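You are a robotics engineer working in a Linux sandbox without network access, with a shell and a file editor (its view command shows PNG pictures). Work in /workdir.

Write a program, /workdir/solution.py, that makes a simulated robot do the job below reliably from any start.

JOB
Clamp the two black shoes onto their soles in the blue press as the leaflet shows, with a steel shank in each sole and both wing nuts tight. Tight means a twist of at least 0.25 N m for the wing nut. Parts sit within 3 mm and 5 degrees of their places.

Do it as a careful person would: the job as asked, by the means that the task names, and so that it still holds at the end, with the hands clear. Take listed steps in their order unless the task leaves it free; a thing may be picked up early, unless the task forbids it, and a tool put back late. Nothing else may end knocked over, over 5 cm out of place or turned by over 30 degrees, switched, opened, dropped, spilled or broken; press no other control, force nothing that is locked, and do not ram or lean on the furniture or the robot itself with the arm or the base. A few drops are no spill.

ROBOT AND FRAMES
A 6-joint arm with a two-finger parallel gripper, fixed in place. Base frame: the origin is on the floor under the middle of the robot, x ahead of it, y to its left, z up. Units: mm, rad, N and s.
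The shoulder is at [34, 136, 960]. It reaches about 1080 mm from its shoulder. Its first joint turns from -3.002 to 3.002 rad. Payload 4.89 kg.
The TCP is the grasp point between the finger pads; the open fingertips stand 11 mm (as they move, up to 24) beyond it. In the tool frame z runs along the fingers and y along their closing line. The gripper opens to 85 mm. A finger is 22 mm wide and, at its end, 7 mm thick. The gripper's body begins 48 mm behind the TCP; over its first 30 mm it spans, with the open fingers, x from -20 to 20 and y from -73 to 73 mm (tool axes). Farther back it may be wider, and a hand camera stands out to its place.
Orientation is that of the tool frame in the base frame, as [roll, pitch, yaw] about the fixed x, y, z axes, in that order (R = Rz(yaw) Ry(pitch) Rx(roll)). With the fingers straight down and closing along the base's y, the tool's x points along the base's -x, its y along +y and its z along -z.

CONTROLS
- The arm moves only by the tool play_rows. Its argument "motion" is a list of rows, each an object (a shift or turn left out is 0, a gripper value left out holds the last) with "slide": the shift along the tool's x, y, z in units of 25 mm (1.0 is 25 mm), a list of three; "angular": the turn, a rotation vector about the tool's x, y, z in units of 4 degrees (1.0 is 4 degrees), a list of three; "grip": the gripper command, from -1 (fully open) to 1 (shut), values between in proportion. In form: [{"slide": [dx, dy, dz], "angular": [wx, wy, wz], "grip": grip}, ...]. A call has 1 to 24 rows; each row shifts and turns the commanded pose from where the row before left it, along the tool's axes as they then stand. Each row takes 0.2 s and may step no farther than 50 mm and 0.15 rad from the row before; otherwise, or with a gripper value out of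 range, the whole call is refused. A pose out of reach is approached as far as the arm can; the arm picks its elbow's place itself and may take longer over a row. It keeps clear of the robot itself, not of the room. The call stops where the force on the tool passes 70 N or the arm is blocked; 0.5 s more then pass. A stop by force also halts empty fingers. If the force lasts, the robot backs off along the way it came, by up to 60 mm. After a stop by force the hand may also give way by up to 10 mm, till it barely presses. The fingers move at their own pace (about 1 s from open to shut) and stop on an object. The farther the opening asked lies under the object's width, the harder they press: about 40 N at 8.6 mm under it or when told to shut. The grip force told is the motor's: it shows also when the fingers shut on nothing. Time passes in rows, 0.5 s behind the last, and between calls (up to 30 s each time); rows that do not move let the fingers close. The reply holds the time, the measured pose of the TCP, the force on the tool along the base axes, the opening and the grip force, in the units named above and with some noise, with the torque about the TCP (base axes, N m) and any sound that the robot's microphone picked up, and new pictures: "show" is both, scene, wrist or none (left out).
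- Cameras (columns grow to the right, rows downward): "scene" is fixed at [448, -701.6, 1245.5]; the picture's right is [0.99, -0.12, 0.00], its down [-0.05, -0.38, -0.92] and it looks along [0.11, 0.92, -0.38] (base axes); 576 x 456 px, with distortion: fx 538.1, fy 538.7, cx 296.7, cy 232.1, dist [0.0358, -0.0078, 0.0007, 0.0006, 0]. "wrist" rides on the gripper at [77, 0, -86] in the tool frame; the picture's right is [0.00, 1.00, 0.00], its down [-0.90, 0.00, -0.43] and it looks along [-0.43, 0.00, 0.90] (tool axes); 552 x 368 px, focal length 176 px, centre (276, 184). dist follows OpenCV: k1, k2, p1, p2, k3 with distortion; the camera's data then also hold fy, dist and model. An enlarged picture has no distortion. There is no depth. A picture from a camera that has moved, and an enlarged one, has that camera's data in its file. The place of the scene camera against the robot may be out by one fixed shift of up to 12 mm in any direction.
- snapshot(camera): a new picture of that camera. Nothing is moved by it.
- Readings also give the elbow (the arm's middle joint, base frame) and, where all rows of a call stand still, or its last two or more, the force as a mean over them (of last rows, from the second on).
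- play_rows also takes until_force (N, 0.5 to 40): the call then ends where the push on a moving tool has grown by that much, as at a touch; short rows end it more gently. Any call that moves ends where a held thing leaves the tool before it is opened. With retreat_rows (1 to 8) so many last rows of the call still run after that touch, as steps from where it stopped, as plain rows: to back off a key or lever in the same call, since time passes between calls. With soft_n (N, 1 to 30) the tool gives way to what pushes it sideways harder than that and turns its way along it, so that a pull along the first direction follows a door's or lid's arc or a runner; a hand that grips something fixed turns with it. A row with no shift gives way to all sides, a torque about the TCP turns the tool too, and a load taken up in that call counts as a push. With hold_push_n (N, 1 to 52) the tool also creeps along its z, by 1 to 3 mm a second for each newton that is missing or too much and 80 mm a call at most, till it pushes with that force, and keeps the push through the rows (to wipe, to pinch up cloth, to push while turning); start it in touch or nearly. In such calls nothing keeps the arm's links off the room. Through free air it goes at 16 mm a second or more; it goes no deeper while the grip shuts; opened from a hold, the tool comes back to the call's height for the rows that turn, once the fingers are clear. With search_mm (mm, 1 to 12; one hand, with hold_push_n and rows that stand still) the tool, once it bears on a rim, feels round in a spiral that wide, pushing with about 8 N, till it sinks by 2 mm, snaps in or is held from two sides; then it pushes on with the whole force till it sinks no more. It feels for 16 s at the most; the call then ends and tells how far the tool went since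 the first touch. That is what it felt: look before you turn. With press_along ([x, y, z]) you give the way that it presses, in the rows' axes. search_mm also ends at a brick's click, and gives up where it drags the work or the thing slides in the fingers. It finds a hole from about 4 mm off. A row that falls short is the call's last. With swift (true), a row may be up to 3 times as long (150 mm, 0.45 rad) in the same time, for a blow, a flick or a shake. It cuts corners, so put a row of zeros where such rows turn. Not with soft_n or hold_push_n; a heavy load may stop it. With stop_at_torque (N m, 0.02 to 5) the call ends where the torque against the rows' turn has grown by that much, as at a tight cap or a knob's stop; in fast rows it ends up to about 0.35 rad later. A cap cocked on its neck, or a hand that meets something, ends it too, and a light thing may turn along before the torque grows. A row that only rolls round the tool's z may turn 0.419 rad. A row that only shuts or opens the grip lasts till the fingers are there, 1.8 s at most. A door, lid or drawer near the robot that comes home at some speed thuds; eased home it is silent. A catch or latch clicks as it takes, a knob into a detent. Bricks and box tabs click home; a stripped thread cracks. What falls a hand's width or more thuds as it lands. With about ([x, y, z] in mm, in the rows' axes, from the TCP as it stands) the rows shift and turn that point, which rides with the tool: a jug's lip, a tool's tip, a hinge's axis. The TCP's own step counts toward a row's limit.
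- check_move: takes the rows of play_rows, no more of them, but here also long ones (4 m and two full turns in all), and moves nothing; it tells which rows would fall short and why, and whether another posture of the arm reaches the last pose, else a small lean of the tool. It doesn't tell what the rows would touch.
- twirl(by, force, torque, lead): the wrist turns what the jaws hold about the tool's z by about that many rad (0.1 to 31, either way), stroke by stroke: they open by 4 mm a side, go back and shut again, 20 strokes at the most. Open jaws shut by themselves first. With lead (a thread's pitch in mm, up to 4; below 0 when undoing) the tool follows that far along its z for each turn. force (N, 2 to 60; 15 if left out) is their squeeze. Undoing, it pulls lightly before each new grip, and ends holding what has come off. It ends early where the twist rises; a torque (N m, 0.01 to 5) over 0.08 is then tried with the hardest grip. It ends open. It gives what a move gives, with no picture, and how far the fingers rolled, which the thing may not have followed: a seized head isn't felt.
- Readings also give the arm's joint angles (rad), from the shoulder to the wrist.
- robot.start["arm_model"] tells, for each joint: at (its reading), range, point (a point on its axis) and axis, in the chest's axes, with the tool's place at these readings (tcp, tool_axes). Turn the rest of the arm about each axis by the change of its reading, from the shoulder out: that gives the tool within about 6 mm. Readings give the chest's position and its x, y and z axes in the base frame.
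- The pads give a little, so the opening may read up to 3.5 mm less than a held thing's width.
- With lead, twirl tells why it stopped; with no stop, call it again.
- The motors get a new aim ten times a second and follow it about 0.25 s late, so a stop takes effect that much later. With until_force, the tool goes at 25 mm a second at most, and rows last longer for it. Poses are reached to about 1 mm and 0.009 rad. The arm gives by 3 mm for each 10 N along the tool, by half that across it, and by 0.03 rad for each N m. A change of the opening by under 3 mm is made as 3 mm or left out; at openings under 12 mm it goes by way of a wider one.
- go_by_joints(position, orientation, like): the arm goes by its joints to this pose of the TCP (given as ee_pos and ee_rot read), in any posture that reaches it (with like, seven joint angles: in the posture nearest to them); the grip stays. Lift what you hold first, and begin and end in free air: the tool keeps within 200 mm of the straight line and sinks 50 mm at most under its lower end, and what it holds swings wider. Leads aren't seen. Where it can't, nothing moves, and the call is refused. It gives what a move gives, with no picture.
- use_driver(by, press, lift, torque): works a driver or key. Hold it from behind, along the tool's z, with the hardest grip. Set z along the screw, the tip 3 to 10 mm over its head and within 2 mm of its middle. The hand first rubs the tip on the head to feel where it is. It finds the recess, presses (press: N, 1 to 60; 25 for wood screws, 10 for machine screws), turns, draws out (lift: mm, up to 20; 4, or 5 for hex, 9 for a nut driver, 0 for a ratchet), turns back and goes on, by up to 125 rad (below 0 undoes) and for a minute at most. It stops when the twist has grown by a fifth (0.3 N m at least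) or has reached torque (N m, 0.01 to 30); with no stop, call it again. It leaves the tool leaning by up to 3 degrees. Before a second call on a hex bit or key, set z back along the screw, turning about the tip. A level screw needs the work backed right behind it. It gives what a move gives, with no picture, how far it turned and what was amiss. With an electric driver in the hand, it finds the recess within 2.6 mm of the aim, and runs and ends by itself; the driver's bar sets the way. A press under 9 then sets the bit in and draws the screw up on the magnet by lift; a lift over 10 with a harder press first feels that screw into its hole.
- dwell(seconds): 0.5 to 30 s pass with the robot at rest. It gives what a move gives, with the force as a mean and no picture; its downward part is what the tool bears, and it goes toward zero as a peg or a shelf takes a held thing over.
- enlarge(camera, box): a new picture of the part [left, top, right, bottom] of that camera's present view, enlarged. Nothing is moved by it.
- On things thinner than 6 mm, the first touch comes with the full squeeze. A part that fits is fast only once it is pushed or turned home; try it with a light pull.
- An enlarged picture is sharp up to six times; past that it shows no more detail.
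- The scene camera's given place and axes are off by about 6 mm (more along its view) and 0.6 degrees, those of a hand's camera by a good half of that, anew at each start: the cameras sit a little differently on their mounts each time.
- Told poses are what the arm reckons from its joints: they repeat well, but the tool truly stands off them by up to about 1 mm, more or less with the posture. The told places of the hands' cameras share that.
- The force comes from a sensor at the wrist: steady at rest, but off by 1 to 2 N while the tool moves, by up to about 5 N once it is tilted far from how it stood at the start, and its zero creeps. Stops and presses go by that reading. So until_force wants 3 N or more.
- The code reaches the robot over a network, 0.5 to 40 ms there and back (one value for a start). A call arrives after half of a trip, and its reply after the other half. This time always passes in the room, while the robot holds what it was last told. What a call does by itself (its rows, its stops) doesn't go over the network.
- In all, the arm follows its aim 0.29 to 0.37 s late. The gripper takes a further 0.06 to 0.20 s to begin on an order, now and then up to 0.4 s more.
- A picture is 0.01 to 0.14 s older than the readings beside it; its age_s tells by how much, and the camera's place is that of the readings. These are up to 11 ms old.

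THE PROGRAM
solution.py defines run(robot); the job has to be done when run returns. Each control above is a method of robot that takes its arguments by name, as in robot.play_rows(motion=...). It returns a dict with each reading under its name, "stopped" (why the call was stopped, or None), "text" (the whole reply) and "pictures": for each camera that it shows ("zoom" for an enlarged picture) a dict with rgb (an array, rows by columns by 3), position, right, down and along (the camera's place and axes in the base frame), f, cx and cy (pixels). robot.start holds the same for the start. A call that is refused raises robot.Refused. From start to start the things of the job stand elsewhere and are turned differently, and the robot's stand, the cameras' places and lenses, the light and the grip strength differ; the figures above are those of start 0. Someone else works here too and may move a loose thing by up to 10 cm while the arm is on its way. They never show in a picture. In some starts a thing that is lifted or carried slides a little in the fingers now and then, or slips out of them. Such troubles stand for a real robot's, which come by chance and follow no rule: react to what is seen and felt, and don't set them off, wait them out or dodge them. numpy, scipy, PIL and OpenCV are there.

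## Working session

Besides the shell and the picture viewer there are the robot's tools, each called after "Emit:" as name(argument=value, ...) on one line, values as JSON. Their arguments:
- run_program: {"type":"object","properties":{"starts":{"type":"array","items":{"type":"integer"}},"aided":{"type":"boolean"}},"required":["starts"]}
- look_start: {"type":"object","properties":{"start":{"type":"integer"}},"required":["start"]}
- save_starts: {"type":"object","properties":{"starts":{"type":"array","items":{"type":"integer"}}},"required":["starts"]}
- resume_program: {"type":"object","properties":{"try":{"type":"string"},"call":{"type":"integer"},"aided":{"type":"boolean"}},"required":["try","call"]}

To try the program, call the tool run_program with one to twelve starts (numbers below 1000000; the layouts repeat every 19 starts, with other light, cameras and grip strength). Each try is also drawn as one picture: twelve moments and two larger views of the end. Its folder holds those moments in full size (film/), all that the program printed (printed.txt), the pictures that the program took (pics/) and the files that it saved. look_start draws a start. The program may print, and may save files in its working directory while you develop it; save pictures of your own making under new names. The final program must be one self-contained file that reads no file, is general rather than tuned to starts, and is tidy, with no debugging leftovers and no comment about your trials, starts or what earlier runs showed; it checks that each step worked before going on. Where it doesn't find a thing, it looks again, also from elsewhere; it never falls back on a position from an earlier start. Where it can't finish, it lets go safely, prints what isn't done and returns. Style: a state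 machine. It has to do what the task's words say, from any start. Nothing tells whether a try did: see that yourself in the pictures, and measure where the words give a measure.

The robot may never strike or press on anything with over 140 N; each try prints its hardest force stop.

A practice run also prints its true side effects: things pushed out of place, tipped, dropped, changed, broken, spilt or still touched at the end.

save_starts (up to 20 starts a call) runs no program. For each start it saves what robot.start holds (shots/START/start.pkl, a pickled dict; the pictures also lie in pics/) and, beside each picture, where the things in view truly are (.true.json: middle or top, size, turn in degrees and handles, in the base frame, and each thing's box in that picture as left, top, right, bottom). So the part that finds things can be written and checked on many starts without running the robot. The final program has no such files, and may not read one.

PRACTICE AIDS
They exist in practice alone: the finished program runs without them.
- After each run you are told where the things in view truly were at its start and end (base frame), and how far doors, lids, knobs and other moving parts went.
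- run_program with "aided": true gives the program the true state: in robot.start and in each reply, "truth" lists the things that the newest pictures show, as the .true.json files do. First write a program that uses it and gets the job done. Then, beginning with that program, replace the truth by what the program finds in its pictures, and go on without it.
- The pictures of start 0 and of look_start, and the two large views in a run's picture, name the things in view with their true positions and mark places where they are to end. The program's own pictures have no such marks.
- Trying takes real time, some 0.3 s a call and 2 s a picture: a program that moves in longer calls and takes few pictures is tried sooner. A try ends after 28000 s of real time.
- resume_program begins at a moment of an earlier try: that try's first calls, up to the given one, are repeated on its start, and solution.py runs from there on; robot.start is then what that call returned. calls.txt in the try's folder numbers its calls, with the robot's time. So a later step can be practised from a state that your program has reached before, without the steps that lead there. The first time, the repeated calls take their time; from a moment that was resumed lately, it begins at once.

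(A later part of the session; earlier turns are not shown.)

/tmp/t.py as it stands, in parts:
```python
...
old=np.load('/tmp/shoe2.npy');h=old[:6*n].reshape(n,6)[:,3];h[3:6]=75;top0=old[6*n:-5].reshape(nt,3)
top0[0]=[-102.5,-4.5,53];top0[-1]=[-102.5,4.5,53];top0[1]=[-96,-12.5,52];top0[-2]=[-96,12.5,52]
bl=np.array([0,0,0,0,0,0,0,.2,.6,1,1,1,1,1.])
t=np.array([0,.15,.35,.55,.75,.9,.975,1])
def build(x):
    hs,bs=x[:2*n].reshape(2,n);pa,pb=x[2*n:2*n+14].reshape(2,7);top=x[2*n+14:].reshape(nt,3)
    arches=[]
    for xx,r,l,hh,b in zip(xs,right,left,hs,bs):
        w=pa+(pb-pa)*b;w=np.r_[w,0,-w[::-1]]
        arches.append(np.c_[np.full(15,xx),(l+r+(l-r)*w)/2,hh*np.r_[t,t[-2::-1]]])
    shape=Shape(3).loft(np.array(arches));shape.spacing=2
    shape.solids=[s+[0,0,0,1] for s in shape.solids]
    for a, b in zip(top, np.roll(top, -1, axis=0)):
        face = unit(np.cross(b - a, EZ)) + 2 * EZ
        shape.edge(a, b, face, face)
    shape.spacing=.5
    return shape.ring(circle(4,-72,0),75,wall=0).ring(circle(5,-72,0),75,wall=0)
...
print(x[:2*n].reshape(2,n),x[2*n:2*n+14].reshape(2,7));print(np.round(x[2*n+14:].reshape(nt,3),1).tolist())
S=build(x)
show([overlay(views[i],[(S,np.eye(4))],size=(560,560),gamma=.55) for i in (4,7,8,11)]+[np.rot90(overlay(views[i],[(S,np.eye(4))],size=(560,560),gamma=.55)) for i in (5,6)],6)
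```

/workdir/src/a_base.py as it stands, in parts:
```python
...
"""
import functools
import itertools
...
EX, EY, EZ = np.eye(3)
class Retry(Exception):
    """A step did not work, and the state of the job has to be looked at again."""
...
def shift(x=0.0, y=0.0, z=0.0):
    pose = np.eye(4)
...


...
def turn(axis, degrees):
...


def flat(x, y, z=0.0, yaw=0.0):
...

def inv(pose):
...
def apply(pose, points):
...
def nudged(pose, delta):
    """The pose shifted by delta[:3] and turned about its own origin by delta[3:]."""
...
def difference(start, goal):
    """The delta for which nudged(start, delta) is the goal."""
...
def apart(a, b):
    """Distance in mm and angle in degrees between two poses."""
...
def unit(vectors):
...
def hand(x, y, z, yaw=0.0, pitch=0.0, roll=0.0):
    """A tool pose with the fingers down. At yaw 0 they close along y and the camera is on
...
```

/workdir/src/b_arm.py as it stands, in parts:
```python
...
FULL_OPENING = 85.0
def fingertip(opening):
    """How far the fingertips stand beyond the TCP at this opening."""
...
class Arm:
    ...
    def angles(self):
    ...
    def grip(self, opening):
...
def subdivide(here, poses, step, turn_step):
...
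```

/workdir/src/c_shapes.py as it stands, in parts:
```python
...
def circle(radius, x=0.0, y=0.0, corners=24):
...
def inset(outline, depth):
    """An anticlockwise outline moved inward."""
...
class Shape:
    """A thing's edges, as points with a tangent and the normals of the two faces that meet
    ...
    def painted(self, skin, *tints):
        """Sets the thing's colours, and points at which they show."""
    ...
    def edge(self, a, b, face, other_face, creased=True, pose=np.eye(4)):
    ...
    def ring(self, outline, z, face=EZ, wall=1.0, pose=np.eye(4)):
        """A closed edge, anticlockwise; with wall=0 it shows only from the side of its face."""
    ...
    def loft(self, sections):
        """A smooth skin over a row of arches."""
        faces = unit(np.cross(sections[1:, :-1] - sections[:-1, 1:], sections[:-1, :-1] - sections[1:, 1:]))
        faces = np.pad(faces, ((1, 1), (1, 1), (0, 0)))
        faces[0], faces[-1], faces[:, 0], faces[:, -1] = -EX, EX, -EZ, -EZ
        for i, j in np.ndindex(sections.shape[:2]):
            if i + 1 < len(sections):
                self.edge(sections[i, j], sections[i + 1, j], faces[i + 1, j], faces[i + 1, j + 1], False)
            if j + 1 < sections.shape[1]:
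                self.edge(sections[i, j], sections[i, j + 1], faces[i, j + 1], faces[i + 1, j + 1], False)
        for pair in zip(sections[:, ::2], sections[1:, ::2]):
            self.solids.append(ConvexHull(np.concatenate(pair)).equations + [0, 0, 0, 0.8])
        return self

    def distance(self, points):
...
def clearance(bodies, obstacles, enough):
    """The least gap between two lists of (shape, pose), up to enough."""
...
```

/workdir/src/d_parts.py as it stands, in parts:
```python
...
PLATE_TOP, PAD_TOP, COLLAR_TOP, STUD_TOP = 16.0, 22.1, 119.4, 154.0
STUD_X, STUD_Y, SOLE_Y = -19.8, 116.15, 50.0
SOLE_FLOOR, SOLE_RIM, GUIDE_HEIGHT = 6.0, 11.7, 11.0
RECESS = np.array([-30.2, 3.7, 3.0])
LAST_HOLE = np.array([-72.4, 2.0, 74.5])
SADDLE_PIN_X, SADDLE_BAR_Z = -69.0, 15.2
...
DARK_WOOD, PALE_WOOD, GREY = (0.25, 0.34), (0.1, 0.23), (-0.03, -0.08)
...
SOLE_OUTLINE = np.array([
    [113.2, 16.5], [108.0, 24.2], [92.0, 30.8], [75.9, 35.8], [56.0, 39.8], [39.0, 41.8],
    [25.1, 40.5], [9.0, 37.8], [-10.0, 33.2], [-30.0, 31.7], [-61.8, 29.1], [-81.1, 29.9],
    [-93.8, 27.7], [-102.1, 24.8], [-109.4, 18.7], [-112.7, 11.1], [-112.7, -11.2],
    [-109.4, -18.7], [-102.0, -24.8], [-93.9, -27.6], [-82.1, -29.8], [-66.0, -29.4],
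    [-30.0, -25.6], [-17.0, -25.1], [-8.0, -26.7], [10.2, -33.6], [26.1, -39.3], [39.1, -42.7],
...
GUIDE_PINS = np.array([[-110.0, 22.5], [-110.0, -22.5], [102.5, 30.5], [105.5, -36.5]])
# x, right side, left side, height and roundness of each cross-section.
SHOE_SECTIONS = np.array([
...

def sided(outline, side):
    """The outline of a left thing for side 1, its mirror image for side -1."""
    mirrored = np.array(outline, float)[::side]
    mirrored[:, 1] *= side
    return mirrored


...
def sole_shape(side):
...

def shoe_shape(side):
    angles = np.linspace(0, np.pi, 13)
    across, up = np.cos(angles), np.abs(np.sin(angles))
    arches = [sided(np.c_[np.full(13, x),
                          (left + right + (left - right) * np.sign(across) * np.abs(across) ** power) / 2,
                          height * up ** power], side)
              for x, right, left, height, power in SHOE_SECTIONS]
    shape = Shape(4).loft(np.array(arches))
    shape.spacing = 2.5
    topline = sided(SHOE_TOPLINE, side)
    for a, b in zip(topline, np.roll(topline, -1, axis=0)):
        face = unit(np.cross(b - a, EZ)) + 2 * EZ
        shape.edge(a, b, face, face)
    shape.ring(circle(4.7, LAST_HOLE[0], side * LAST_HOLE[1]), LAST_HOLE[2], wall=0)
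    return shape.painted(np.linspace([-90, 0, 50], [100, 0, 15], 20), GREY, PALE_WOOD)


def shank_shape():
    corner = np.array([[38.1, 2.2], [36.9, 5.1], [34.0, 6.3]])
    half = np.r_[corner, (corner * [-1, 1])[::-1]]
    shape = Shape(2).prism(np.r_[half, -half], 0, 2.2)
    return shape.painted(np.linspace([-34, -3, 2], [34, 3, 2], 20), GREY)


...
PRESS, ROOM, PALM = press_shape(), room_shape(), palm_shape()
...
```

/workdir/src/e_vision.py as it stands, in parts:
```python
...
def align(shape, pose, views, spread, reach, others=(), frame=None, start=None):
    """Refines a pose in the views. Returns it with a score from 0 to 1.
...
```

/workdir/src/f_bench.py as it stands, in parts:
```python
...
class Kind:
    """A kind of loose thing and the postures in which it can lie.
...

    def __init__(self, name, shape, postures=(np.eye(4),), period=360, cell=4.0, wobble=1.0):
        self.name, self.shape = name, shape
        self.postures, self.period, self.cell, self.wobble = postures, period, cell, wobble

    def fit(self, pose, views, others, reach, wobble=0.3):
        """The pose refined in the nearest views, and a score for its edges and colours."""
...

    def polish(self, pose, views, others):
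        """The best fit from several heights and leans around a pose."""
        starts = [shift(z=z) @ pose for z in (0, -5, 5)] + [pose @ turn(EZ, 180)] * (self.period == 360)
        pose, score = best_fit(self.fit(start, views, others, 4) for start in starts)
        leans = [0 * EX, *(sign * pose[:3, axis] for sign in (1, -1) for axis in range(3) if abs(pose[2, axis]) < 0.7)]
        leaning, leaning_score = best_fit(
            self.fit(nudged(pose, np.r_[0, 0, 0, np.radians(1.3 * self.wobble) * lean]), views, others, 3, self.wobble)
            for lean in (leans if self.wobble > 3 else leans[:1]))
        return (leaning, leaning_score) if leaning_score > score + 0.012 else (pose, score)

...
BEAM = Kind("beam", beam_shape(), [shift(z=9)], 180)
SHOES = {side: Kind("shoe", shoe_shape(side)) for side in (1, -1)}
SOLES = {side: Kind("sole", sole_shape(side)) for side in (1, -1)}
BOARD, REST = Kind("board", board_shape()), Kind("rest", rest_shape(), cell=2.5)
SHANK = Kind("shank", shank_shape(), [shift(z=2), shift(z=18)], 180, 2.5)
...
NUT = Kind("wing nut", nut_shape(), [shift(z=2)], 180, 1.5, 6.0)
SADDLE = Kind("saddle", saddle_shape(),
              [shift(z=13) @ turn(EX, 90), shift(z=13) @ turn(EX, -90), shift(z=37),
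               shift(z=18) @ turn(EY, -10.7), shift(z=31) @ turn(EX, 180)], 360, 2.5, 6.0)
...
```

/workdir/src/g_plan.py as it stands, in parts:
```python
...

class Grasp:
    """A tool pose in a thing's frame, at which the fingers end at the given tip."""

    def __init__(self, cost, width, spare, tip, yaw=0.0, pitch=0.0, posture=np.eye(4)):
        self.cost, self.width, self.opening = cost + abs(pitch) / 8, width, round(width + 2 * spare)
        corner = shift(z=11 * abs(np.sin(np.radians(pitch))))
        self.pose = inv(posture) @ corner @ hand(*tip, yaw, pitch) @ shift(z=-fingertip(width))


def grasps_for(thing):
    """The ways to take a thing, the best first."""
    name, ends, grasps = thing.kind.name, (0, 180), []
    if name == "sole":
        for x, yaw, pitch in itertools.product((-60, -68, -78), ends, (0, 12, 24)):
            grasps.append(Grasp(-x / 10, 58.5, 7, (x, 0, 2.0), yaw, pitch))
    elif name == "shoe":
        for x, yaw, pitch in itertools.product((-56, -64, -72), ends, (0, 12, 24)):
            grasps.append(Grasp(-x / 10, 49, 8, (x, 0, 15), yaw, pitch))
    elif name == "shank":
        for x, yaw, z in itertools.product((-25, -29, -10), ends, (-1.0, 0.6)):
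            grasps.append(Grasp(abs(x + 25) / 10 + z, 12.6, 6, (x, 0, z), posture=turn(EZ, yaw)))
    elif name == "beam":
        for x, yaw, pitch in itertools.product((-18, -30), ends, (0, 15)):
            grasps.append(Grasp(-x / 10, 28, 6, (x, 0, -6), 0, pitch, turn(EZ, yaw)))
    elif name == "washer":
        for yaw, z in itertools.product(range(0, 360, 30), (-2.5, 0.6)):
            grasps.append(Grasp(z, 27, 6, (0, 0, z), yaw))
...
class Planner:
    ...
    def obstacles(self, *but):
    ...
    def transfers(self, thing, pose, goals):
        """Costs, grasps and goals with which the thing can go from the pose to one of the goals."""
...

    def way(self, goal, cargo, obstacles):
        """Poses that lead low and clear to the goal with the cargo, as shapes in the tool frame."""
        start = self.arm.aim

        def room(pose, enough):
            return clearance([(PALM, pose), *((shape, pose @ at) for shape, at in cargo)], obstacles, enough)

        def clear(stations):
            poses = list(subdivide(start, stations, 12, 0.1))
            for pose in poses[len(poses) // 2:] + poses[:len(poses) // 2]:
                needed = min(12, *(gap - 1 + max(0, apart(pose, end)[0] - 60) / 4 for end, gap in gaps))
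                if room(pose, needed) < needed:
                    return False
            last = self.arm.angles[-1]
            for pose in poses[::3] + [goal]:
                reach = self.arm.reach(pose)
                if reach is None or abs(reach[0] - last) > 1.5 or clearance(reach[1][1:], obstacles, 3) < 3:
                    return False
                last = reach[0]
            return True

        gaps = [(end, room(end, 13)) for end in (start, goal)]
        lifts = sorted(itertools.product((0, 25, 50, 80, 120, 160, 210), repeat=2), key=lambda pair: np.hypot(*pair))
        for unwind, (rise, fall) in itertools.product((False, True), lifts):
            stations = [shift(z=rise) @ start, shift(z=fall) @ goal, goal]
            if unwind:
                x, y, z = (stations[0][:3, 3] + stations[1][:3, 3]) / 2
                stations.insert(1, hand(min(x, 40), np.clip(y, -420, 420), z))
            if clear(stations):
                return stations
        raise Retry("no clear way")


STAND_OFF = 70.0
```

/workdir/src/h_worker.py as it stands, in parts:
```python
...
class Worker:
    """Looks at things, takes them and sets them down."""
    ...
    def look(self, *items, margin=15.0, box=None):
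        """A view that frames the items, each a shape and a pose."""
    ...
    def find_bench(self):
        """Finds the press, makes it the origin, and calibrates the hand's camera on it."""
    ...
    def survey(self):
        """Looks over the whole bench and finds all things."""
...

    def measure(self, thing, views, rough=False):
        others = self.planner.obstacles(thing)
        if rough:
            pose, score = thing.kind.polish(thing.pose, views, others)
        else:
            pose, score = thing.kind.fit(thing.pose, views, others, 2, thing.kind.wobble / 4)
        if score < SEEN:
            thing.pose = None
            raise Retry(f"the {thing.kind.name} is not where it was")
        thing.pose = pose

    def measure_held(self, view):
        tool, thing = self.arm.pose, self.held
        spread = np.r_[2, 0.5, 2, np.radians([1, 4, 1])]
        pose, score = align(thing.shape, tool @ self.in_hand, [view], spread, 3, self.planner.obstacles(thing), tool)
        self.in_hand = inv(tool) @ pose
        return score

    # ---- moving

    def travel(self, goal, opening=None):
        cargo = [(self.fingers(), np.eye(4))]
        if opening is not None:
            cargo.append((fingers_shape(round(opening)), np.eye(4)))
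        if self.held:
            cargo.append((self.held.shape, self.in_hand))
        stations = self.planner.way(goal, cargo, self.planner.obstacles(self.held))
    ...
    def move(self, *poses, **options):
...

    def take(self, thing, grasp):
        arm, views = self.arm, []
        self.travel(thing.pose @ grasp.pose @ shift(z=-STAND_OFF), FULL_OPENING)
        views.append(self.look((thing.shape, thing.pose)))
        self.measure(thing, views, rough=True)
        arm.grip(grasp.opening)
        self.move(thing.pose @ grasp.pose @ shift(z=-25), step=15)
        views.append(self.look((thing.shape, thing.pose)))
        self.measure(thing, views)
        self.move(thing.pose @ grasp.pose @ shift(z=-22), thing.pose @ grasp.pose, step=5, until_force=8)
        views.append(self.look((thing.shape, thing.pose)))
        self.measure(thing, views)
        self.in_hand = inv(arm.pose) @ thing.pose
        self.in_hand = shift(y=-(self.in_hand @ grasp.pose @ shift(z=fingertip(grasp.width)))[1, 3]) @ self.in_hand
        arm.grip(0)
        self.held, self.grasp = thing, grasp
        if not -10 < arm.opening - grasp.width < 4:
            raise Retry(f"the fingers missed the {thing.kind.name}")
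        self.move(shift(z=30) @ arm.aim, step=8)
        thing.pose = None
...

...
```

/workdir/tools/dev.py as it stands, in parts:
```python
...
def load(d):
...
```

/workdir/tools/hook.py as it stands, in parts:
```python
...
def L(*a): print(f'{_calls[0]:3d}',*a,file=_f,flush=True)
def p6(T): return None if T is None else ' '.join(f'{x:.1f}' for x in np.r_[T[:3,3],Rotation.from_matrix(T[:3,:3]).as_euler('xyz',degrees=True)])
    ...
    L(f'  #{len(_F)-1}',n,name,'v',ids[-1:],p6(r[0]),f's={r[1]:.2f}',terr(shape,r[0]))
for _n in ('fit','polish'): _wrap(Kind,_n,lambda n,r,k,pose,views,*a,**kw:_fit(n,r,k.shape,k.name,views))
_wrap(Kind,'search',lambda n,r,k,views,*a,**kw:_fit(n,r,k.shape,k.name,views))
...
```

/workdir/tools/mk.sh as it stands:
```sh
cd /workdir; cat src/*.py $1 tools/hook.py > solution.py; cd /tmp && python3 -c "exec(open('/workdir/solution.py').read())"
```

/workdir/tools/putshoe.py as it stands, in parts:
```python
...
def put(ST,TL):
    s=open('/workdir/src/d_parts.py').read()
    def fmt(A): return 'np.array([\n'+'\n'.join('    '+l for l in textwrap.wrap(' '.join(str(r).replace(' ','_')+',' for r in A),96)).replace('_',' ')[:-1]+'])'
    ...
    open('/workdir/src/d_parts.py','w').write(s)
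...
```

View /workdir/v/a.png

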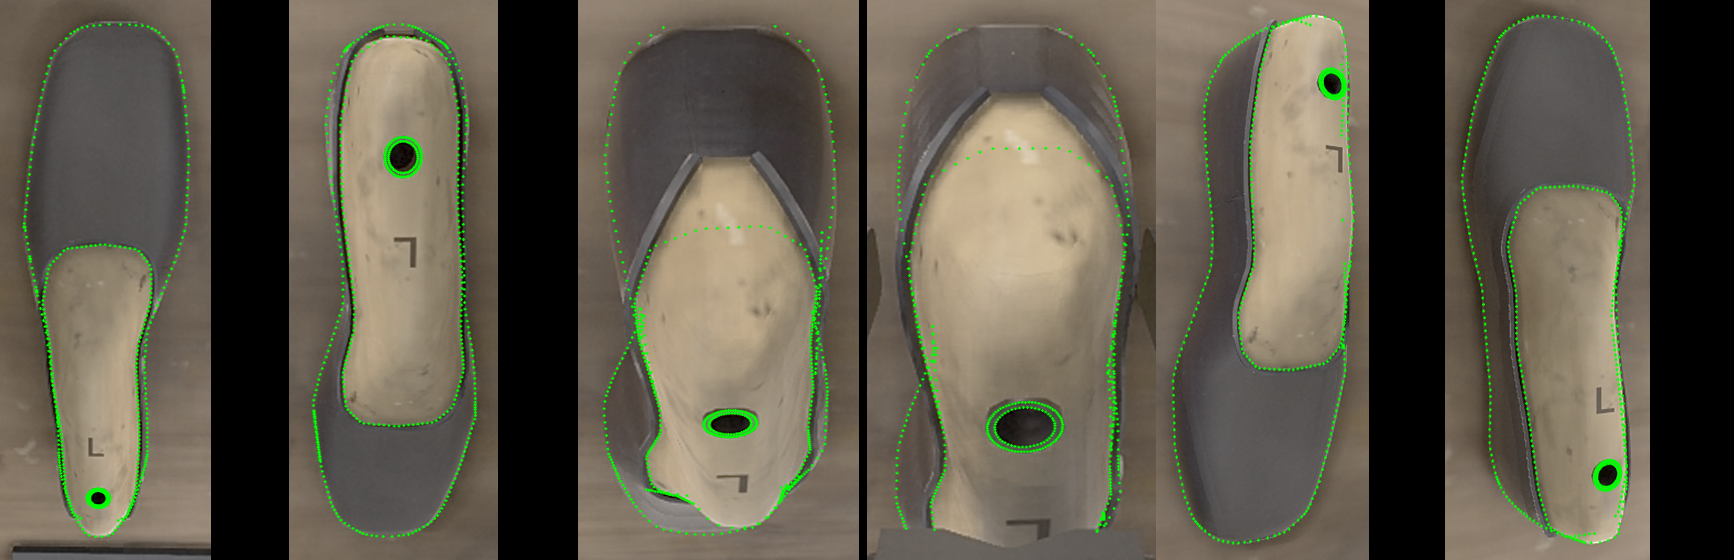

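```bash
cd /workdir && python3 - <<'E'
s=open('/tmp/t.py').read()
s=s.replace("top0[0]=[-102.5,-4.5,53];top0[-1]=[-102.5,4.5,53];top0[1]=[-96,-12.5,52];top0[-2]=[-96,12.5,52]",
"top0=np.r_[[[-106.5,-3.8,37],[-101.5,-10.5,47],[-94,-15,52]],top0[2:-2],[[-94,15,52],[-101.5,10.5,47],[-106.5,3.8,37]]];nt=len(top0)")
s=s.replace("    shape.solids=[s+[0,0,0,1] for s in shape.solids]\n","    shape.solids=[s+[0,0,0,1] for s in shape.solids]\n    shape.edge(arches[0][0],arches[0][-1],-EZ,-EX,False);shape.edge(arches[-1][0],arches[-1][-1],-EZ,EX,False)\n")
s=s.replace("np.full(15,xx)","xx*np.r_[.993,[1]*13,.993]")
s=s.replace("t=np.array([0,.15,","t=np.array([0,.1,")
s=s.replace("S=build(x)\n","S=build(x);pickle.dump((xs,right,left,t,x),open('/tmp/shoe3.pkl','wb'))\n")
open('/tmp/t.py','w').write(s)
E
python3 /tmp/t.py
```

```text
rms px 0.5895340548897737 w 0.8159895112032195 kin 0.4331856729293148
[[27.4   51.081 72.384 74.992 74.949 74.94  69.887 56.858 47.907 39.194 30.451 29.252 24.707 20.552]
 [-0.026 -0.036 -0.119 -0.031 -0.074 -0.03   0.08   0.354  0.573  1.1    1.038  1.083  1.183  1.053]] [[0.98  0.998 0.918 0.8   0.62  0.401 0.257]
 [0.995 1.009 0.968 0.932 0.771 0.606 0.28 ]]
[[-105.9, -3.9, 38.0], [-101.8, -10.5, 47.9], [-94.4, -15.0, 53.4], [-80.4, -18.3, 51.9], [-56.1, -19.2, 44.2], [-22.0, -16.4, 41.0], [-11.4, -16.6, 42.5], [9.4, -22.0, 38.9], [23.4, -21.0, 41.6], [30.2, -15.1, 41.8], [32.1, -0.4, 41.6], [30.3, 15.2, 41.9], [23.2, 22.8, 41.3], [7.9, 26.6, 39.0], [-10.6, 23.9, 42.1], [-29.3, 23.5, 41.1], [-55.7, 19.9, 44.6], [-83.4, 17.7, 52.1], [-94.3, 14.9, 53.0], [-101.2, 11.0, 47.8], [-105.3, 4.0, 37.1]]
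```

View /workdir/v/a.png

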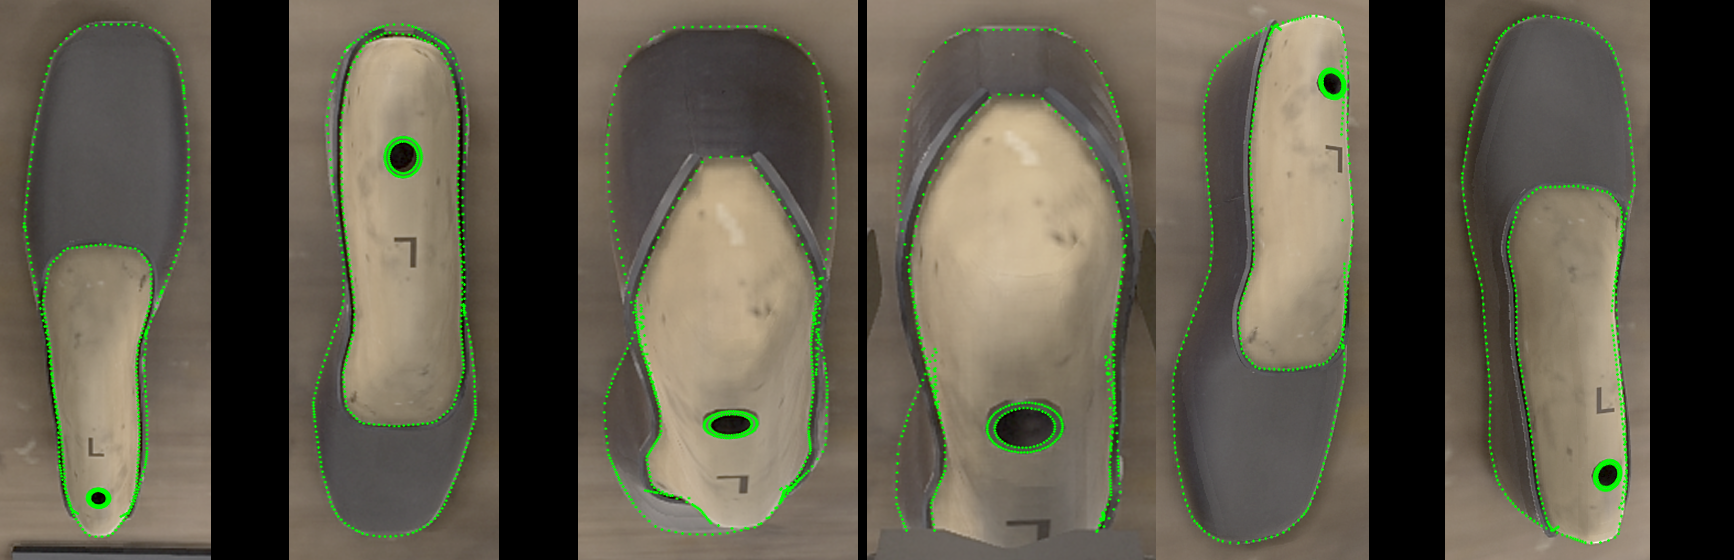

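```bash
cd /workdir && python3 - <<'E'
import re
p='src/d_parts.py';s=open(p).read()
a=s.index('# x, right side, left side');b=s.index('def sided')
s=s[:a]+'''# The x and height of each cross-section, and how far its profile is the toe's rather than the heel's.
SHOE_SECTIONS = np.array([
    [-109.6, 27.4, 0], [-104, 51.1, 0], [-96, 72.4, -0.1], [-82, 75, 0], [-58, 75, -0.05], [-28, 75, 0],
    [-10, 69.9, 0.1], [10, 56.9, 0.35], [25, 47.9, 0.55], [39, 39.2, 1.1], [70, 30.5, 1.05],
    [92, 29.2, 1.1], [103, 24.7, 1.2], [109.7, 20.6, 1.05]])
# A share of the height, and the shares of the width there at the heel and at the toe.
SHOE_PROFILE = np.array([[0, 0.98, 0.99], [0.1, 1, 1], [0.35, 0.92, 0.97], [0.55, 0.8, 0.93], [0.75, 0.62, 0.77],
                         [0.9, 0.4, 0.6], [0.975, 0.255, 0.28], [1, 0, 0]])
SHOE_TOPLINE = np.array([
    [-105.6, -4.0, 37.6], [-101.5, -10.7, 47.9], [-94.4, -15.0, 53.2], [-80.4, -18.3, 51.9],
    [-56.1, -19.2, 44.2], [-22.0, -16.4, 41.0], [-11.4, -16.6, 42.5], [9.4, -22.0, 38.9],
    [23.4, -21.0, 41.6], [30.2, -15.1, 41.8], [32.1, -0.4, 41.6], [30.3, 15.2, 41.9],
    [23.2, 22.8, 41.3], [7.9, 26.6, 39.0], [-10.6, 23.9, 42.1], [-29.3, 23.5, 41.1],
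    [-55.7, 19.9, 44.6], [-83.4, 17.7, 52.1], [-94.4, 15.0, 53.2], [-101.5, 10.7, 47.9],
    [-105.6, 4.0, 37.6]])


'''+s[b:]
a=s.index('def shoe_shape');b=s.index('def shank_shape')
s=s[:a]+'''def shoe_shape(side):
    outline = inset(SOLE_OUTLINE, 3.3) - [0.25, 0]
    up, heel, toe = np.r_[SHOE_PROFILE, SHOE_PROFILE[-2::-1] * [1, -1, -1]].T
    arches = []
    for x, height, blend in SHOE_SECTIONS:
        left = np.interp(x, *outline[outline[:, 1] > 0][::-1].T)
        right = np.interp(x, *outline[outline[:, 1] < 0].T)
        across = (left + right + (left - right) * (heel + blend * (toe - heel))) / 2
        arches.append(sided(np.c_[x * np.where(up > 0, 1, 0.993), across, height * up], side))
    shape = Shape(4).loft(np.array(arches))
    shape.spacing = 2
    topline = sided(SHOE_TOPLINE, side)
    for a, b in zip(topline, np.roll(topline, -1, axis=0)):
        face = unit(np.cross(b - a, EZ)) + 2 * EZ
        shape.edge(a, b, face, face)
    for radius in (4, 5.2):
        shape.ring(circle(radius, *LAST_HOLE[:2]), LAST_HOLE[2], wall=0)
    return shape.painted(np.linspace([-90, 0, 50], [100, 0, 15], 20), GREY, PALE_WOOD)


'''+s[b:]
s=s.replace('np.array([-72.4, 2.0, 74.5])','np.array([-72.0, 0.0, 75.0])').replace('RECESS = np.array([-30.2, 3.7, 3.0])','RECESS = np.array([-30.4, 3.4, 3.0])')
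open(p,'w').write(s)
p='src/c_shapes.py';s=open(p).read()
s=s.replace('''        for pair in zip(sections[:, ::2], sections[1:, ::2]):
            self.solids.append(ConvexHull(np.concatenate(pair)).equations + [0, 0, 0, 0.8])
        return self
''','''        for arch, face in ((sections[0], -EX), (sections[-1], EX)):
            self.edge(arch[0], arch[-1], face, -EZ, False)
        for pair in zip(sections[:, ::2], sections[1:, ::2]):
            self.solids.append(ConvexHull(np.concatenate(pair)).equations + [0, 0, 0, 1])
        return self

    def narrowed(self, share):
        """The shape with its edges squeezed along y."""
        narrow = copy.copy(self)
        narrow.edges = self.edges * [1, share, 1]
        return narrow
''')
open(p,'w').write(s)
p='src/a_base.py';s=open(p).read()
s=s.replace('import functools','import copy\nimport functools')
open(p,'w').write(s)
E
python3 - <<'E'
import pickle,numpy as np
np.set_printoptions(precision=3,suppress=True)
s=pickle.load(open('/workdir/shots/16/start.pkl','rb'))
print(np.array(s['arm_model']['range']));print(s['text'] if 'text' in s else s.keys())
E
for i in 12 17 13 14; do python3 tools/lay.py $i | head -2; done
```

```text
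[[-2.967  2.967]
 [-1.658  1.955]
 [ 0.     0.   ]
 [ 0.035  2.862]
 [-1.152  4.765]
 [-2.967  2.967]
 [-3.054  3.054]]
t: 0.0
ee_pos: [433.8, 205.3, 1051.6]
ee_rot: [-3.141, 0.0, 3.142]
contact_force: [0.0, 0.0, 0.0]
torque: [0.0, 0.0, 0.0]
width: 85.0
finger_force: 0.0
joint angles: [0.183, -0.183, 0.0, 1.97, 1.785, 1.571, 0.182]
elbow: [-17.9, -7.0, 1378.0]
chest position: [0.1, 0.1, 959.9]
chest axes: [[1.0, 0.0, 0.0], [0.0, 1.0, 0.0], [0.0, 0.0, 1.0]]
START 12 [500.8, 168.8, 1114.4] [3.142, 0.0, 3.142] cam [ 673.5 -480.4 1471.8] [-0.1153  0.7791 -0.6162] 482.5 (456, 576, 3) 175.9 (368, 552, 3)
  left shoe [337, 700, 777] y48; left sole [412, 617, 746] y45; beam [420, 509, 749] y45; saddle [268, 751, 777] y47; saddle [912, 69, 777] y51; washer [256, 527, 759] y-51; washer [691, 87, 759] y-45; right shoe [889, 213, 777] y43; right sole [776, 253, 746] y45; right hardware board [679, 100, 752] y-45; shank [202, 592, 759] y-51; shank [632, 147, 759] y-45; wing nut [393, 624, 757] y-166; wing nut [818, 299, 757] y-154
START 17 [116.0, 492.3, 1110.8] [3.141, 0.0, -3.141] cam [   3.3  251.2 1893.3] [ 0.2385  0.0998 -0.966 ] 498.9 (456, 576, 3) 175.9 (368, 552, 3)
  left shoe [190, 768, 777] y45; left sole [225, 661, 746] y46; left hardware board [50, 585, 752] y-49; beam [243, 545, 749] y45; saddle [93, 824, 777] y32; saddle [719, 94, 777] y40; washer [62, 572, 759] y-49; washer [511, 121, 759] y-44; right shoe [673, 209, 777] y44; right sole [599, 288, 746] y45; shank [7, 635, 759] y-49; shank [451, 179, 759] y-44; wing nut [-60, 719, 751] y75; wing nut [630, 299, 757] y-148
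START 13 [111.3, 558.4, 1121.0] [3.14, 0.001, -3.142] cam [ 394.2   71.  1900.5] [ 0.1091  0.2186 -0.9697] 525.1 (456, 576, 3) 175.9 (368, 552, 3)
  left shoe [352, 777, 777] y41; left sole [376, 652, 746] y45; left hardware board [193, 574, 752] y-43; left saddle rest [219, 764, 766] y45; beam [384, 545, 749] y45; saddle [188, 792, 756] y-134 t97; saddle [876, 115, 777] y57; washer [206, 562, 759] y-43; washer [657, 116, 759] y-48; right shoe [868, 261, 777] y44; right sole [748, 288, 746] y44; shank [145, 620, 759] y-43; shank [601, 178, 759] y-48; wing nut [354, 651, 757] y18; wing nut [622, 257, 751] y-21
START 14 [327.2, 344.5, 1134.1] [3.141, 0.0, -3.142] cam [ 487.3 -725.  1794.7] [-0.049   0.7677 -0.639 ] 613.2 (456, 576, 3) 175.9 (368, 552, 3)
  left shoe [223, 797, 777] y44; left sole [266, 694, 746] y46; beam [278, 580, 749] y45; saddle [40, 792, 777] y44; saddle [836, 186, 756] y-125 t86; washer [103, 614, 759] y-38; washer [567, 130, 759] y-47; right shoe [719, 257, 777] y46; right sole [634, 323, 746] y45; shank [37, 665, 759] y-38; shank [509, 191, 759] y-47; wing nut [276, 714, 757] y123; wing nut [504, 300, 751] y134
```

```bash
cd /workdir && python3 - <<'E'
p='src/f_bench.py';s=open(p).read()
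s=s.replace('''period=360, cell=4.0, wobble=1.0):
        self.name, self.shape = name, shape
''','''period=360, cell=4.0, wobble=1.0, side=0):
        self.name, self.shape, self.side = name, shape, side
''')
s=s.replace('Kind("shoe", shoe_shape(side))','Kind("shoe", shoe_shape(side), side=side)').replace('Kind("sole", sole_shape(side))','Kind("sole", sole_shape(side), side=side)')
s=s.replace('''    def polish(self''','''    def settle(self, pose, views, others):
        """Refines a pose that is nearly right; it stays level unless it is seen to lean."""
        leaning, leaning_score = self.fit(pose, views, others, 2, max(1.5, self.wobble / 2))
        up = max((leaning[:3, :3] @ posture[2, :3] for posture in self.postures), key=lambda axis: axis[2])
        if up[2] > np.cos(np.radians(1 + self.wobble)):
            level, score = self.fit(nudged(leaning, np.r_[0, 0, 0, np.cross(up, EZ)]), views, others, 1.5, 0)
            if score > leaning_score - 0.03:
                return level, score
        return leaning, leaning_score

    def polish(self''')
open(p,'w').write(s)
p='src/g_plan.py';s=open(p).read()
s=s.replace('''        for x, yaw, pitch in itertools.product((-60, -68, -78), ends, (0, 12, 24)):
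            grasps.append(Grasp(-x / 10, 58.5, 7, (x, 0, 2.0), yaw, pitch))
''','''        for (x, y, skew), yaw, pitch in itertools.product(WAIST, ends, (0, 12, 24)):
            grasps.append(Grasp(-x / 5, 58.5, 6, (x, side * y, 2.0), yaw + side * skew, pitch))
''').replace('''        for x, yaw, pitch in itertools.product((-56, -64, -72), ends, (0, 12, 24)):
            grasps.append(Grasp(-x / 10, 49, 8, (x, 0, 15), yaw, pitch))
''','''        for (x, y, skew), yaw, pitch in itertools.product(WAIST[:3], ends, (0, 12, 24)):
            grasps.append(Grasp(-x / 2, 50, 8, (x, side * y, 15), yaw + side * skew, pitch))
''').replace('name, ends, grasps = thing.kind.name, (0, 180), []','name, side, ends, grasps = thing.kind.name, thing.kind.side, (0, 180), []')
s=s.replace('''class Grasp:''','''STAND_OFF = 70.0
# Places along a left sole or shoe with nearly parallel sides: x, the middle's y, and the sides' yaw.
WAIST = ((-22, 3.4, 2.0), (-34, 2.8, 4.5), (-48, 1.4, 5.0), (-64, 0.1, 1.5), (-78, 0, 0))


class Grasp:''').replace('''

STAND_OFF = 70.0
''' ,'',0)
s=s[:s.rindex('\n\nSTAND_OFF')]
open(p,'w').write(s)
p='src/h_worker.py';s=open(p).read()
a=s.index('    def measure(self');b=s.index('    # ---- moving')
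s=s[:a]+'''    def measure(self, thing, views, rough=False):
        others, pose = self.planner.obstacles(thing), thing.pose
        if rough:
            pose, _ = thing.kind.polish(pose, views, others)
        pose, score = thing.kind.settle(pose, views, others)
        if score < SEEN:
            thing.pose = None
            raise Retry(f"the {thing.kind.name} is not where it was")
        thing.pose = pose
        return score

    def measure_held(self, view):
        tool, thing = self.arm.pose, self.held
        shape = thing.shape.narrowed(self.arm.opening / 61) if thing.kind.name == "sole" else thing.shape
        pads = tool @ shift(z=fingertip(self.arm.opening) - 6)
        spread = np.r_[1, 0.7, 1, np.radians([1, 1.5, 1])]
        pose, score = align(shape, tool @ self.in_hand, [view], spread, 2, self.planner.obstacles(thing), pads)
        self.in_hand = inv(tool) @ pose
        return score

'''+s[b:]
a=s.index('    def take(self')
s=s[:a]+'''    def hover(self, goal, points):
        """Comes down to the goal until the points, in the tool frame, truly stand over their places."""
        aim = goal
        for _ in range(6):
            self.move(shift(z=3) @ aim, aim, aim, step=5)
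            miss = np.linalg.norm((apply(self.arm.pose, points) - apply(goal, points))[:, :2], axis=1).max()
            L('   hover', f'{miss:.2f}', (difference(self.arm.pose, goal) * [1, 1, 1, 57, 57, 57]).round(2).tolist())
            if miss < 0.3:
                break
            aim = nudged(self.arm.aim, 0.8 * difference(self.arm.pose, goal))

    def take(self, thing, grasp):
        arm, views = self.arm, []
        self.travel(thing.pose @ grasp.pose @ shift(z=-STAND_OFF), FULL_OPENING)
        views.append(self.look((thing.shape, thing.pose)))
        self.measure(thing, views, rough=True)
        arm.grip(grasp.opening)
        self.move(thing.pose @ grasp.pose @ shift(z=-25), step=15)
        views.append(self.look((thing.shape, thing.pose)))
        self.measure(thing, views)
        self.move(thing.pose @ grasp.pose @ shift(z=-22), thing.pose @ grasp.pose, step=5, until_force=8)
        views.append(self.look((thing.shape, thing.pose)))
        self.measure(thing, views)
        arm.grip(0)
        self.in_hand = inv(arm.pose) @ thing.pose
        self.in_hand = shift(y=-(self.in_hand @ grasp.pose @ shift(z=fingertip(grasp.width)))[1, 3]) @ self.in_hand
        self.held, self.grasp = thing, grasp
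        if not -10 < arm.opening - grasp.width < 4:
            raise Retry(f"the fingers missed the {thing.kind.name}")
        self.move(shift(z=30) @ arm.aim, step=8)
        thing.pose = None
        self.measure_held(self.look((thing.shape, arm.pose @ self.in_hand)))

    def set_down(self, goal, entry, drop=0.0, points=None):
        arm, thing = self.arm, self.held
        self.travel(shift(z=entry + 8) @ goal @ inv(self.in_hand))
        self.measure_held(self.look((thing.shape, arm.pose @ self.in_hand)))
        self.hover(shift(z=entry + 2) @ goal @ inv(self.in_hand), apply(self.in_hand, thing.shape.bounds if points is None else points))
        self.measure_held(self.look((thing.shape, arm.pose @ self.in_hand)))
        arm.move(shift(z=(drop or -3) - entry - 2) @ arm.aim, step=2, until_force=4)
        self.measure_held(self.look((thing.shape, arm.pose @ self.in_hand)))

    def let_go(self):
        arm, thing = self.arm, self.held
        thing.pose = arm.pose @ self.in_hand
        arm.grip(self.grasp.opening)
        self.held = None
        self.move(arm.aim @ shift(z=-25), step=8)
        self.move(arm.aim @ shift(z=25 - STAND_OFF), step=20)
'''
open(p,'w').write(s)
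p='tools/hook.py';s=open(p).read()
s=s.replace("('fit','polish')","('fit','polish','settle')")
open(p,'w').write(s)
E
cat > /tmp/e.py <<'E'
SEEN=.3
def run(robot):
    w=Worker(robot);w.find_bench();w.survey()
    def do(kind,side,goals,entry,drop=0,points=None):
        th=max([t for t in w.things if t.kind is kind and not t.step],key=lambda t:side*t.pose[1,3])
        c,g,goal=w.planner.transfers(th,th.pose,goals);L('plan',c,p6(goal))
        w.take(th,g);w.set_down(goal,entry,drop,points);w.let_go();th.step=1
        w.arm.grip(85);th.pose=goal
        w.measure(th,[w.look((th.shape,th.pose))],rough=True);return th
    n=do(NUT,-1,[flat(-60,-200,0,a) for a in (0,90,180)],2);n.step=None
    so={s:do(SOLES[s],s,[shift(0,s*SOLE_Y,PAD_TOP)],11) for s in (1,-1)}
    for s in (1,-1): do(SHANK,s,[so[s].pose@shift(*RECESS*[1,s,1])@turn(EZ,a) for a in (0,180)],6,4.5)
    sh={s:do(SHOES[s],s,[so[s].pose@shift(0,0,6)],7) for s in (1,-1)}
    for s in (1,-1):
        h=apply(sh[s].pose,LAST_HOLE*[1,s,1])
        do(SADDLE,s,[shift(*h)@shift(-SADDLE_PIN_X,0,-SADDLE_BAR_Z)],18,points=[[SADDLE_PIN_X,0,0]])
E
bash tools/mk.sh /tmp/e.py
```

```text
(no output)
```

Emit:
run_program(starts=[16], aided=true)

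```text
start 16: the program ran to its end; ended at 134 s after 79 calls; force stops 0; side effects: cup sole l is still touched; picture: runs/014_start16/film.png
truly, at the start (base frame, mm): left gum cup sole middle [306.0, 581.0, 746.0], turned 45.0 degrees; left black shoe without sole middle [244.0, 678.0, 777.0], turned 44.0 degrees; press saddle middle [147.0, 751.0, 777.0], turned 53.0 degrees; steel shank middle [95.0, 560.0, 759.0], turned -45.0 degrees; press washer middle [155.0, 500.0, 759.0], turned -45.0 degrees; right gum cup sole middle [670.0, 217.0, 746.0], turned 45.0 degrees; right black shoe without sole middle [750.0, 139.0, 777.0], turned 44.0 degrees; press saddle middle [909.0, 128.0, 752.0], turned 31.0 degrees; steel shank middle [523.0, 110.0, 759.0], turned -45.0 degrees; press washer middle [583.0, 51.0, 759.0], turned -45.0 degrees; press beam middle [314.0, 474.0, 749.0], turned 45.0 degrees; wing nut middle [73.0, 512.0, 751.0], turned -57.0 degrees; wing nut middle [652.0, 137.0, 751.0], turned -135.0 degrees; right hardware board middle [570.0, 64.0, 752.0], turned -45.0 degrees; leaflet middle [603.0, 514.0, 873.0], turned -45.0 degrees
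truly, at the end (base frame, mm): left gum cup sole middle [306.0, 583.0, 774.0], turned 47.0 degrees; left black shoe without sole middle [244.0, 678.0, 777.0], turned 44.0 degrees; press saddle middle [147.0, 751.0, 777.0], turned 53.0 degrees; steel shank middle [95.0, 560.0, 759.0], turned -45.0 degrees; right gum cup sole middle [670.0, 217.0, 746.0], turned 45.0 degrees; right black shoe without sole middle [750.0, 139.0, 777.0], turned 44.0 degrees; press saddle middle [909.0, 128.0, 752.0], turned 31.0 degrees; steel shank middle [523.0, 110.0, 759.0], turned -45.0 degrees; press washer middle [583.0, 51.0, 759.0], turned -45.0 degrees; press beam middle [314.0, 474.0, 749.0], turned 45.0 degrees; wing nut middle [542.0, 170.0, 751.0], turned -45.0 degrees; left hardware board middle [142.0, 513.0, 752.0], turned -45.0 degrees; left saddle rest middle [148.0, 752.0, 766.0], turned 53.0 degrees; leaflet middle [603.0, 514.0, 873.0], turned -45.0 degrees
truly, parts that move: far heel flap of the upper turns from 110 (shut) to 0 (open) degrees: -0 at the start, -0 to -0 on the way, -0 at the end; heel end flap of the upper turns from 110 (shut) to 0 (open) degrees: -0 at the start, -0 to -0 on the way, -0 at the end
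ile "solution.py", line 1113, in way
    raise Retry("no clear way")
<run_path>.Retry: no clear way
```

```bash
cd /workdir && tail -n +18 runs/014*/log.txt | cut -c1-170
```

```text
 34 plan 17.81160948598631 -60.0 -200.0 0.0 0.0 0.0 90.0
 34 TAKE wing nut -5.2 -300.8 -0.1 0.2 0.0 0.3 tool -5.1 -300.9 34.4 -0.0 0.2 -89.7 w 45 cpu 33
 37   #17 polish wing nut v [7] -5.0 -300.2 1.3 -0.1 -0.1 0.0 s=0.67 | err [-0.3  1.3  1.4] 0.1 tilt 0
 37   #18 settle wing nut v [7] -5.0 -300.2 1.4 -0.0 -0.0 -0.0 s=0.66 | err [-0.3  1.4  1.4] 0.0 tilt 0
 38    play  -4.5 -301.5 104.1 -0.0 0.3 -89.6 w 55.4 ff 0.0 F [0.5 0.2 0.6] M [-0.02, 0.08, 0.02] 
 41   #19 settle wing nut v [8] -5.1 -300.5 0.4 -0.0 -0.0 0.0 s=0.65 | err [-0.3  1.   0.4] 0.1 tilt 0
 42    play {'until_force': 8} -4.6 -301.0 34.5 -0.0 -0.1 -90.2 w 55.4 ff 0.1 F [-0.3  0.7  0.3] M [-0.12, -0.04, 0.02] 
 44   #20 settle wing nut v [9] -5.0 -300.6 0.2 -0.0 -0.0 0.1 s=0.62 | err [-0.2  0.9  0.2] 0.1 tilt 0
 45    play  -4.6 -301.0 34.8 -0.0 -0.1 -90.2 w 45.2 ff 38.4 F [-0.2  0.6  0.5] M [-0.11, -0.04, 0.02] 
 48   #21 held 0.8 -0.1 -0.1 -0.2 -0.2 -0.3 | wing nut v [10] -5.0 -299.9 30.1 -0.3 -0.2 0.1 s=0.59 | err [-0.3  0.3  0.1] 0.1 tilt 0
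 51   #22 held 1.0 0.0 -0.2 0.0 -0.3 -0.2 | wing nut v [11] -60.3 -200.4 10.8 -0.2 0.1 90.0 s=0.66 | err [-1.2 -0.   0.8] -0.0 tilt 0
 52    hover 0.64 [0.63, 0.29, 0.11, 0.11, 0.21, 0.05]
 53    hover 0.37 [-0.29, 0.36, -0.29, -0.3, -0.36, 0.05]
 54    hover 0.09 [0.14, -0.07, -0.19, 0.11, 0.21, 0.05]
 56   #23 held 0.9 0.1 -0.2 0.2 -0.2 -0.1 | wing nut v [12] -60.0 -200.0 4.2 -0.1 0.2 89.9 s=0.67 | err [-1.6 -0.3  1.2] -0.1 tilt 0
 57    play {'until_force': 4} -59.0 -199.8 34.9 -0.1 0.1 -0.2 w 45.2 ff 37.9 F [-0.4  0.8  0.4] M [-0.14, -0.06, 0.04] stopped in row 4: the force on the tool changed by
 59   #24 held 0.9 0.1 -0.2 0.2 -0.2 -0.1 | wing nut v [13] -59.9 -199.9 0.6 -0.1 0.3 89.9 s=0.67 | err [-0.7  0.5  0.7] -0.1 tilt 0
 60    play  -59.0 -199.9 34.8 -0.1 0.1 -0.2 w 55.8 ff 0.1 F [-0.3  1.   0.2] M [-0.13, -0.02, 0.04] 
 63    play  -59.3 -200.5 104.6 -0.1 0.1 -0.2 w 85.0 ff 0.1 F [-0.3  0.8 -0.8] M [-0.1, -0.07, 0.02] 
 65   #25 polish wing nut v [14] -59.8 -199.9 0.7 -0.2 0.1 89.6 s=0.70 | err [-0.7  0.5  0.7] -0.4 tilt 0
 65   #26 settle wing nut v [14] -59.8 -199.9 0.7 -0.0 0.0 89.6 s=0.70 | err [-0.7  0.5  0.7] -0.4 tilt 0
 65 plan 11.969509774341054 0.0 50.0 22.1 0.0 0.0 0.0
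 65 TAKE sole 64.7 258.0 0.7 -0.6 -0.5 0.1 tool 26.4 260.7 23.6 -0.7 -12.4 4.7 w 58.5 cpu 35
 68   #27 polish sole v [15] 64.2 257.7 0.3 -0.4 -0.2 -0.0 s=0.85 | err [-0.6  0.   0.2] 0.0 tilt 0
 68   #28 settle sole v [15] 64.1 257.7 0.5 0.0 -0.0 -0.0 s=0.86 | err [-0.7  0.   0.4] 0.0 tilt 0
 69    play  9.8 260.2 92.2 -0.7 -12.1 4.7 w 70.6 ff 0.0 F [0.4 1.5 0.4] M [-0.2, 0.13, -0.0] 
 72   #29 settle sole v [16] 64.2 257.7 0.5 0.0 -0.0 0.0 s=0.85 | err [-0.6  0.   0.4] 0.0 tilt 0
 73    play {'until_force': 8} 26.1 260.3 23.8 -0.2 -12.0 4.6 w 70.6 ff 0.1 F [-0.3  0.7 -0.2] M [-0.12, -0.04, 0.02] 
 75   #30 settle sole v [17] 64.2 257.7 0.5 0.0 -0.0 -0.0 s=0.84 | err [-0.6  0.   0.4] 0.0 tilt 0
 76    play  25.6 260.3 24.6 -0.1 -11.9 4.6 w 49.5 ff 36.4 F [-0.6  1.2  1.5] M [-0.15, -0.32, 0.0] 
 79   #31 held -1.3 -0.1 -0.3 -1.3 0.3 -1.8 | sole v [18] 65.2 259.4 30.3 0.8 0.5 2.1 s=0.78 | err [-1.   0.3  2.2] 0.2 tilt 0
 79 RETRY no clear way
 79 Traceback (most recent call last):
  File "solution.py", line 1354, in run
    try: _run(Spy(robot))
         ~~~~^^^^^^^^^^^^
  File "solution.py", line 1278, in run
    so={s:do(SOLES[s],s,[shift(0,s*SOLE_Y,PAD_TOP)],11) for s in (1,-1)}
          ~~^^^^^^^^^^^^^^^^^^^^^^^^^^^^^^^^^^^^^^^^^^^
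  File "solution.py", line 1274, in do
    w.take(th,g);w.set_down(goal,entry,drop,points);w.let_go();th.step=1
                 ~~~~~~~~~~^^^^^^^^^^^^^^^^^^^^^^^^
  File "solution.py", line 1254, in set_down
    self.travel(shift(z=entry + 8) @ goal @ inv(self.in_hand))
    ~~~~~~~~~~~^^^^^^^^^^^^^^^^^^^^^^^^^^^^^^^^^^^^^^^^^^^^^^^
  File "solution.py", line 1211, in travel
    stations = self.planner.way(goal, cargo, self.planner.obstacles(self.held))
  File "solution.py", line 1113, in way
    raise Retry("no clear way")
<run_path>.Retry: no clear way

 79 cpu 38
```

```bash
cd /workdir && python3 - <<'E'
p='src/g_plan.py';s=open(p).read()
a=s.index('    def way(self')
s=s[:a]+'''    def way(self, goal, cargo, obstacles):
        """Poses that lead low and clear to the goal with the cargo, as shapes in the tool frame."""
        def room(pose, enough):
            return clearance([(PALM, pose), *((shape, pose @ at) for shape, at in cargo)], obstacles, enough)

        start = self.arm.aim
        middle = nudged(start, difference(start, goal) / 2)
        x, y, z = np.clip(middle[:3, 3], [-60, -400, 120], [20, 400, 300])
        inward = [shift(*np.clip(end[:2, 3], [-60, -400], [20, 400]) - end[:2, 3]) @ end for end in (start, goal)]
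        routes = [[goal], [*inward, goal], [inward[0], hand(x, y, z), inward[1], goal]]
        gaps = [(end, room(end, 13)) for end in (start, goal)]
        for margin, route in itertools.product((12, 3), routes):
            poses, lifts = [start, *subdivide(start, route, 12, 0.1)], []
            for pose in poses:
                needed = min(margin, *(gap - 1 + sum(apart(pose, end)) / 6 for end, gap in gaps))
                lifts.append(next((z for z in range(0, 300, 12) if room(shift(z=z) @ pose, needed) >= needed), np.inf))
            if max(lifts) < np.inf:
                stations = arched(poses, lifts)
                if self.followable(stations, obstacles):
                    return stations
        raise Retry("no clear way")

    def followable(self, stations, obstacles):
        last = self.arm.angles[-1]
        for pose in stations[::-2][::-1]:
            reach = self.arm.reach(pose)
            if reach is None or abs(reach[0] - last) > 1.5 or clearance(reach[1][1:], obstacles, 1) < 1:
                return False
            last = reach[0]
        return True


def arched(poses, lifts):
    """A way from the first pose to the last that rises and sinks once, and lifts each pose enough."""
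    heights = np.array([pose[2, 3] for pose in poses])
    needed = heights + np.max([lifts, lifts[1:] + [0], [0] + lifts[:-1]], axis=0)
    arch = np.minimum(np.maximum.accumulate(needed), np.maximum.accumulate(needed[::-1])[::-1])
    return [shift(z=z) @ pose for z, pose in zip(arch - heights, poses)] + poses[-1:]
'''
open(p,'w').write(s)
E
cat > /tmp/t.py <<'E'
exec(open('/workdir/tools/dev.py').read())
S=pickle.load(open('/workdir/survey.pkl','rb'))
print(type(S));k=list(S)[0];print(type(S[k]),[type(x) for x in S[k]] if not isinstance(S[k],dict) else S[k].keys())
E
python3 /tmp/t.py; cat tools/collect.py | tail -12
```

```text
<class 'dict'>
<class 'dict'> dict_keys(['frame', 'mount', 'views', 'truth'])
    LOG=[]
    def pic(tag,box):
        r=robot.enlarge(camera='wrist',box=box);LOG.append(dict(tag=tag,pic=r['pictures']['zoom'],tool=a.frame@a.pose,frame=a.frame,truth=r.get('truth'),width=a.opening))
    a.move(shift(0,0,max(0,320-a.aim[2,3]))@a.aim)
    for T in (hand(-10,0,300,-90),hand(-10,0,300,0),hand(-10,0,300,90),hand(0,0,200,0)):
        a.move(T);pic('cal',[110,30,442,251])
    for y in (450,300,150,-150,-300,-450):
        a.move(hand(50,y,300));pic('survey',[120,0,432,208])
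    with open('reach.txt','w') as f:
        for P in [hand(-70,0,300),hand(-70,0,40),hand(-150,0,20),hand(-150,176,20),hand(-150,-176,20),hand(200,520,20),hand(200,-560,20),hand(200,520,250),hand(200,-560,250),hand(300,500,20),hand(300,-500,20)]:
            print(P[:3,3],(a.frame@P)[:3,3],robot.check_move(motion=rows_through(a.aim,[hand(0,0,300),P]))['text'],file=f)
    pickle.dump(LOG,open('log.pkl','wb'))
```

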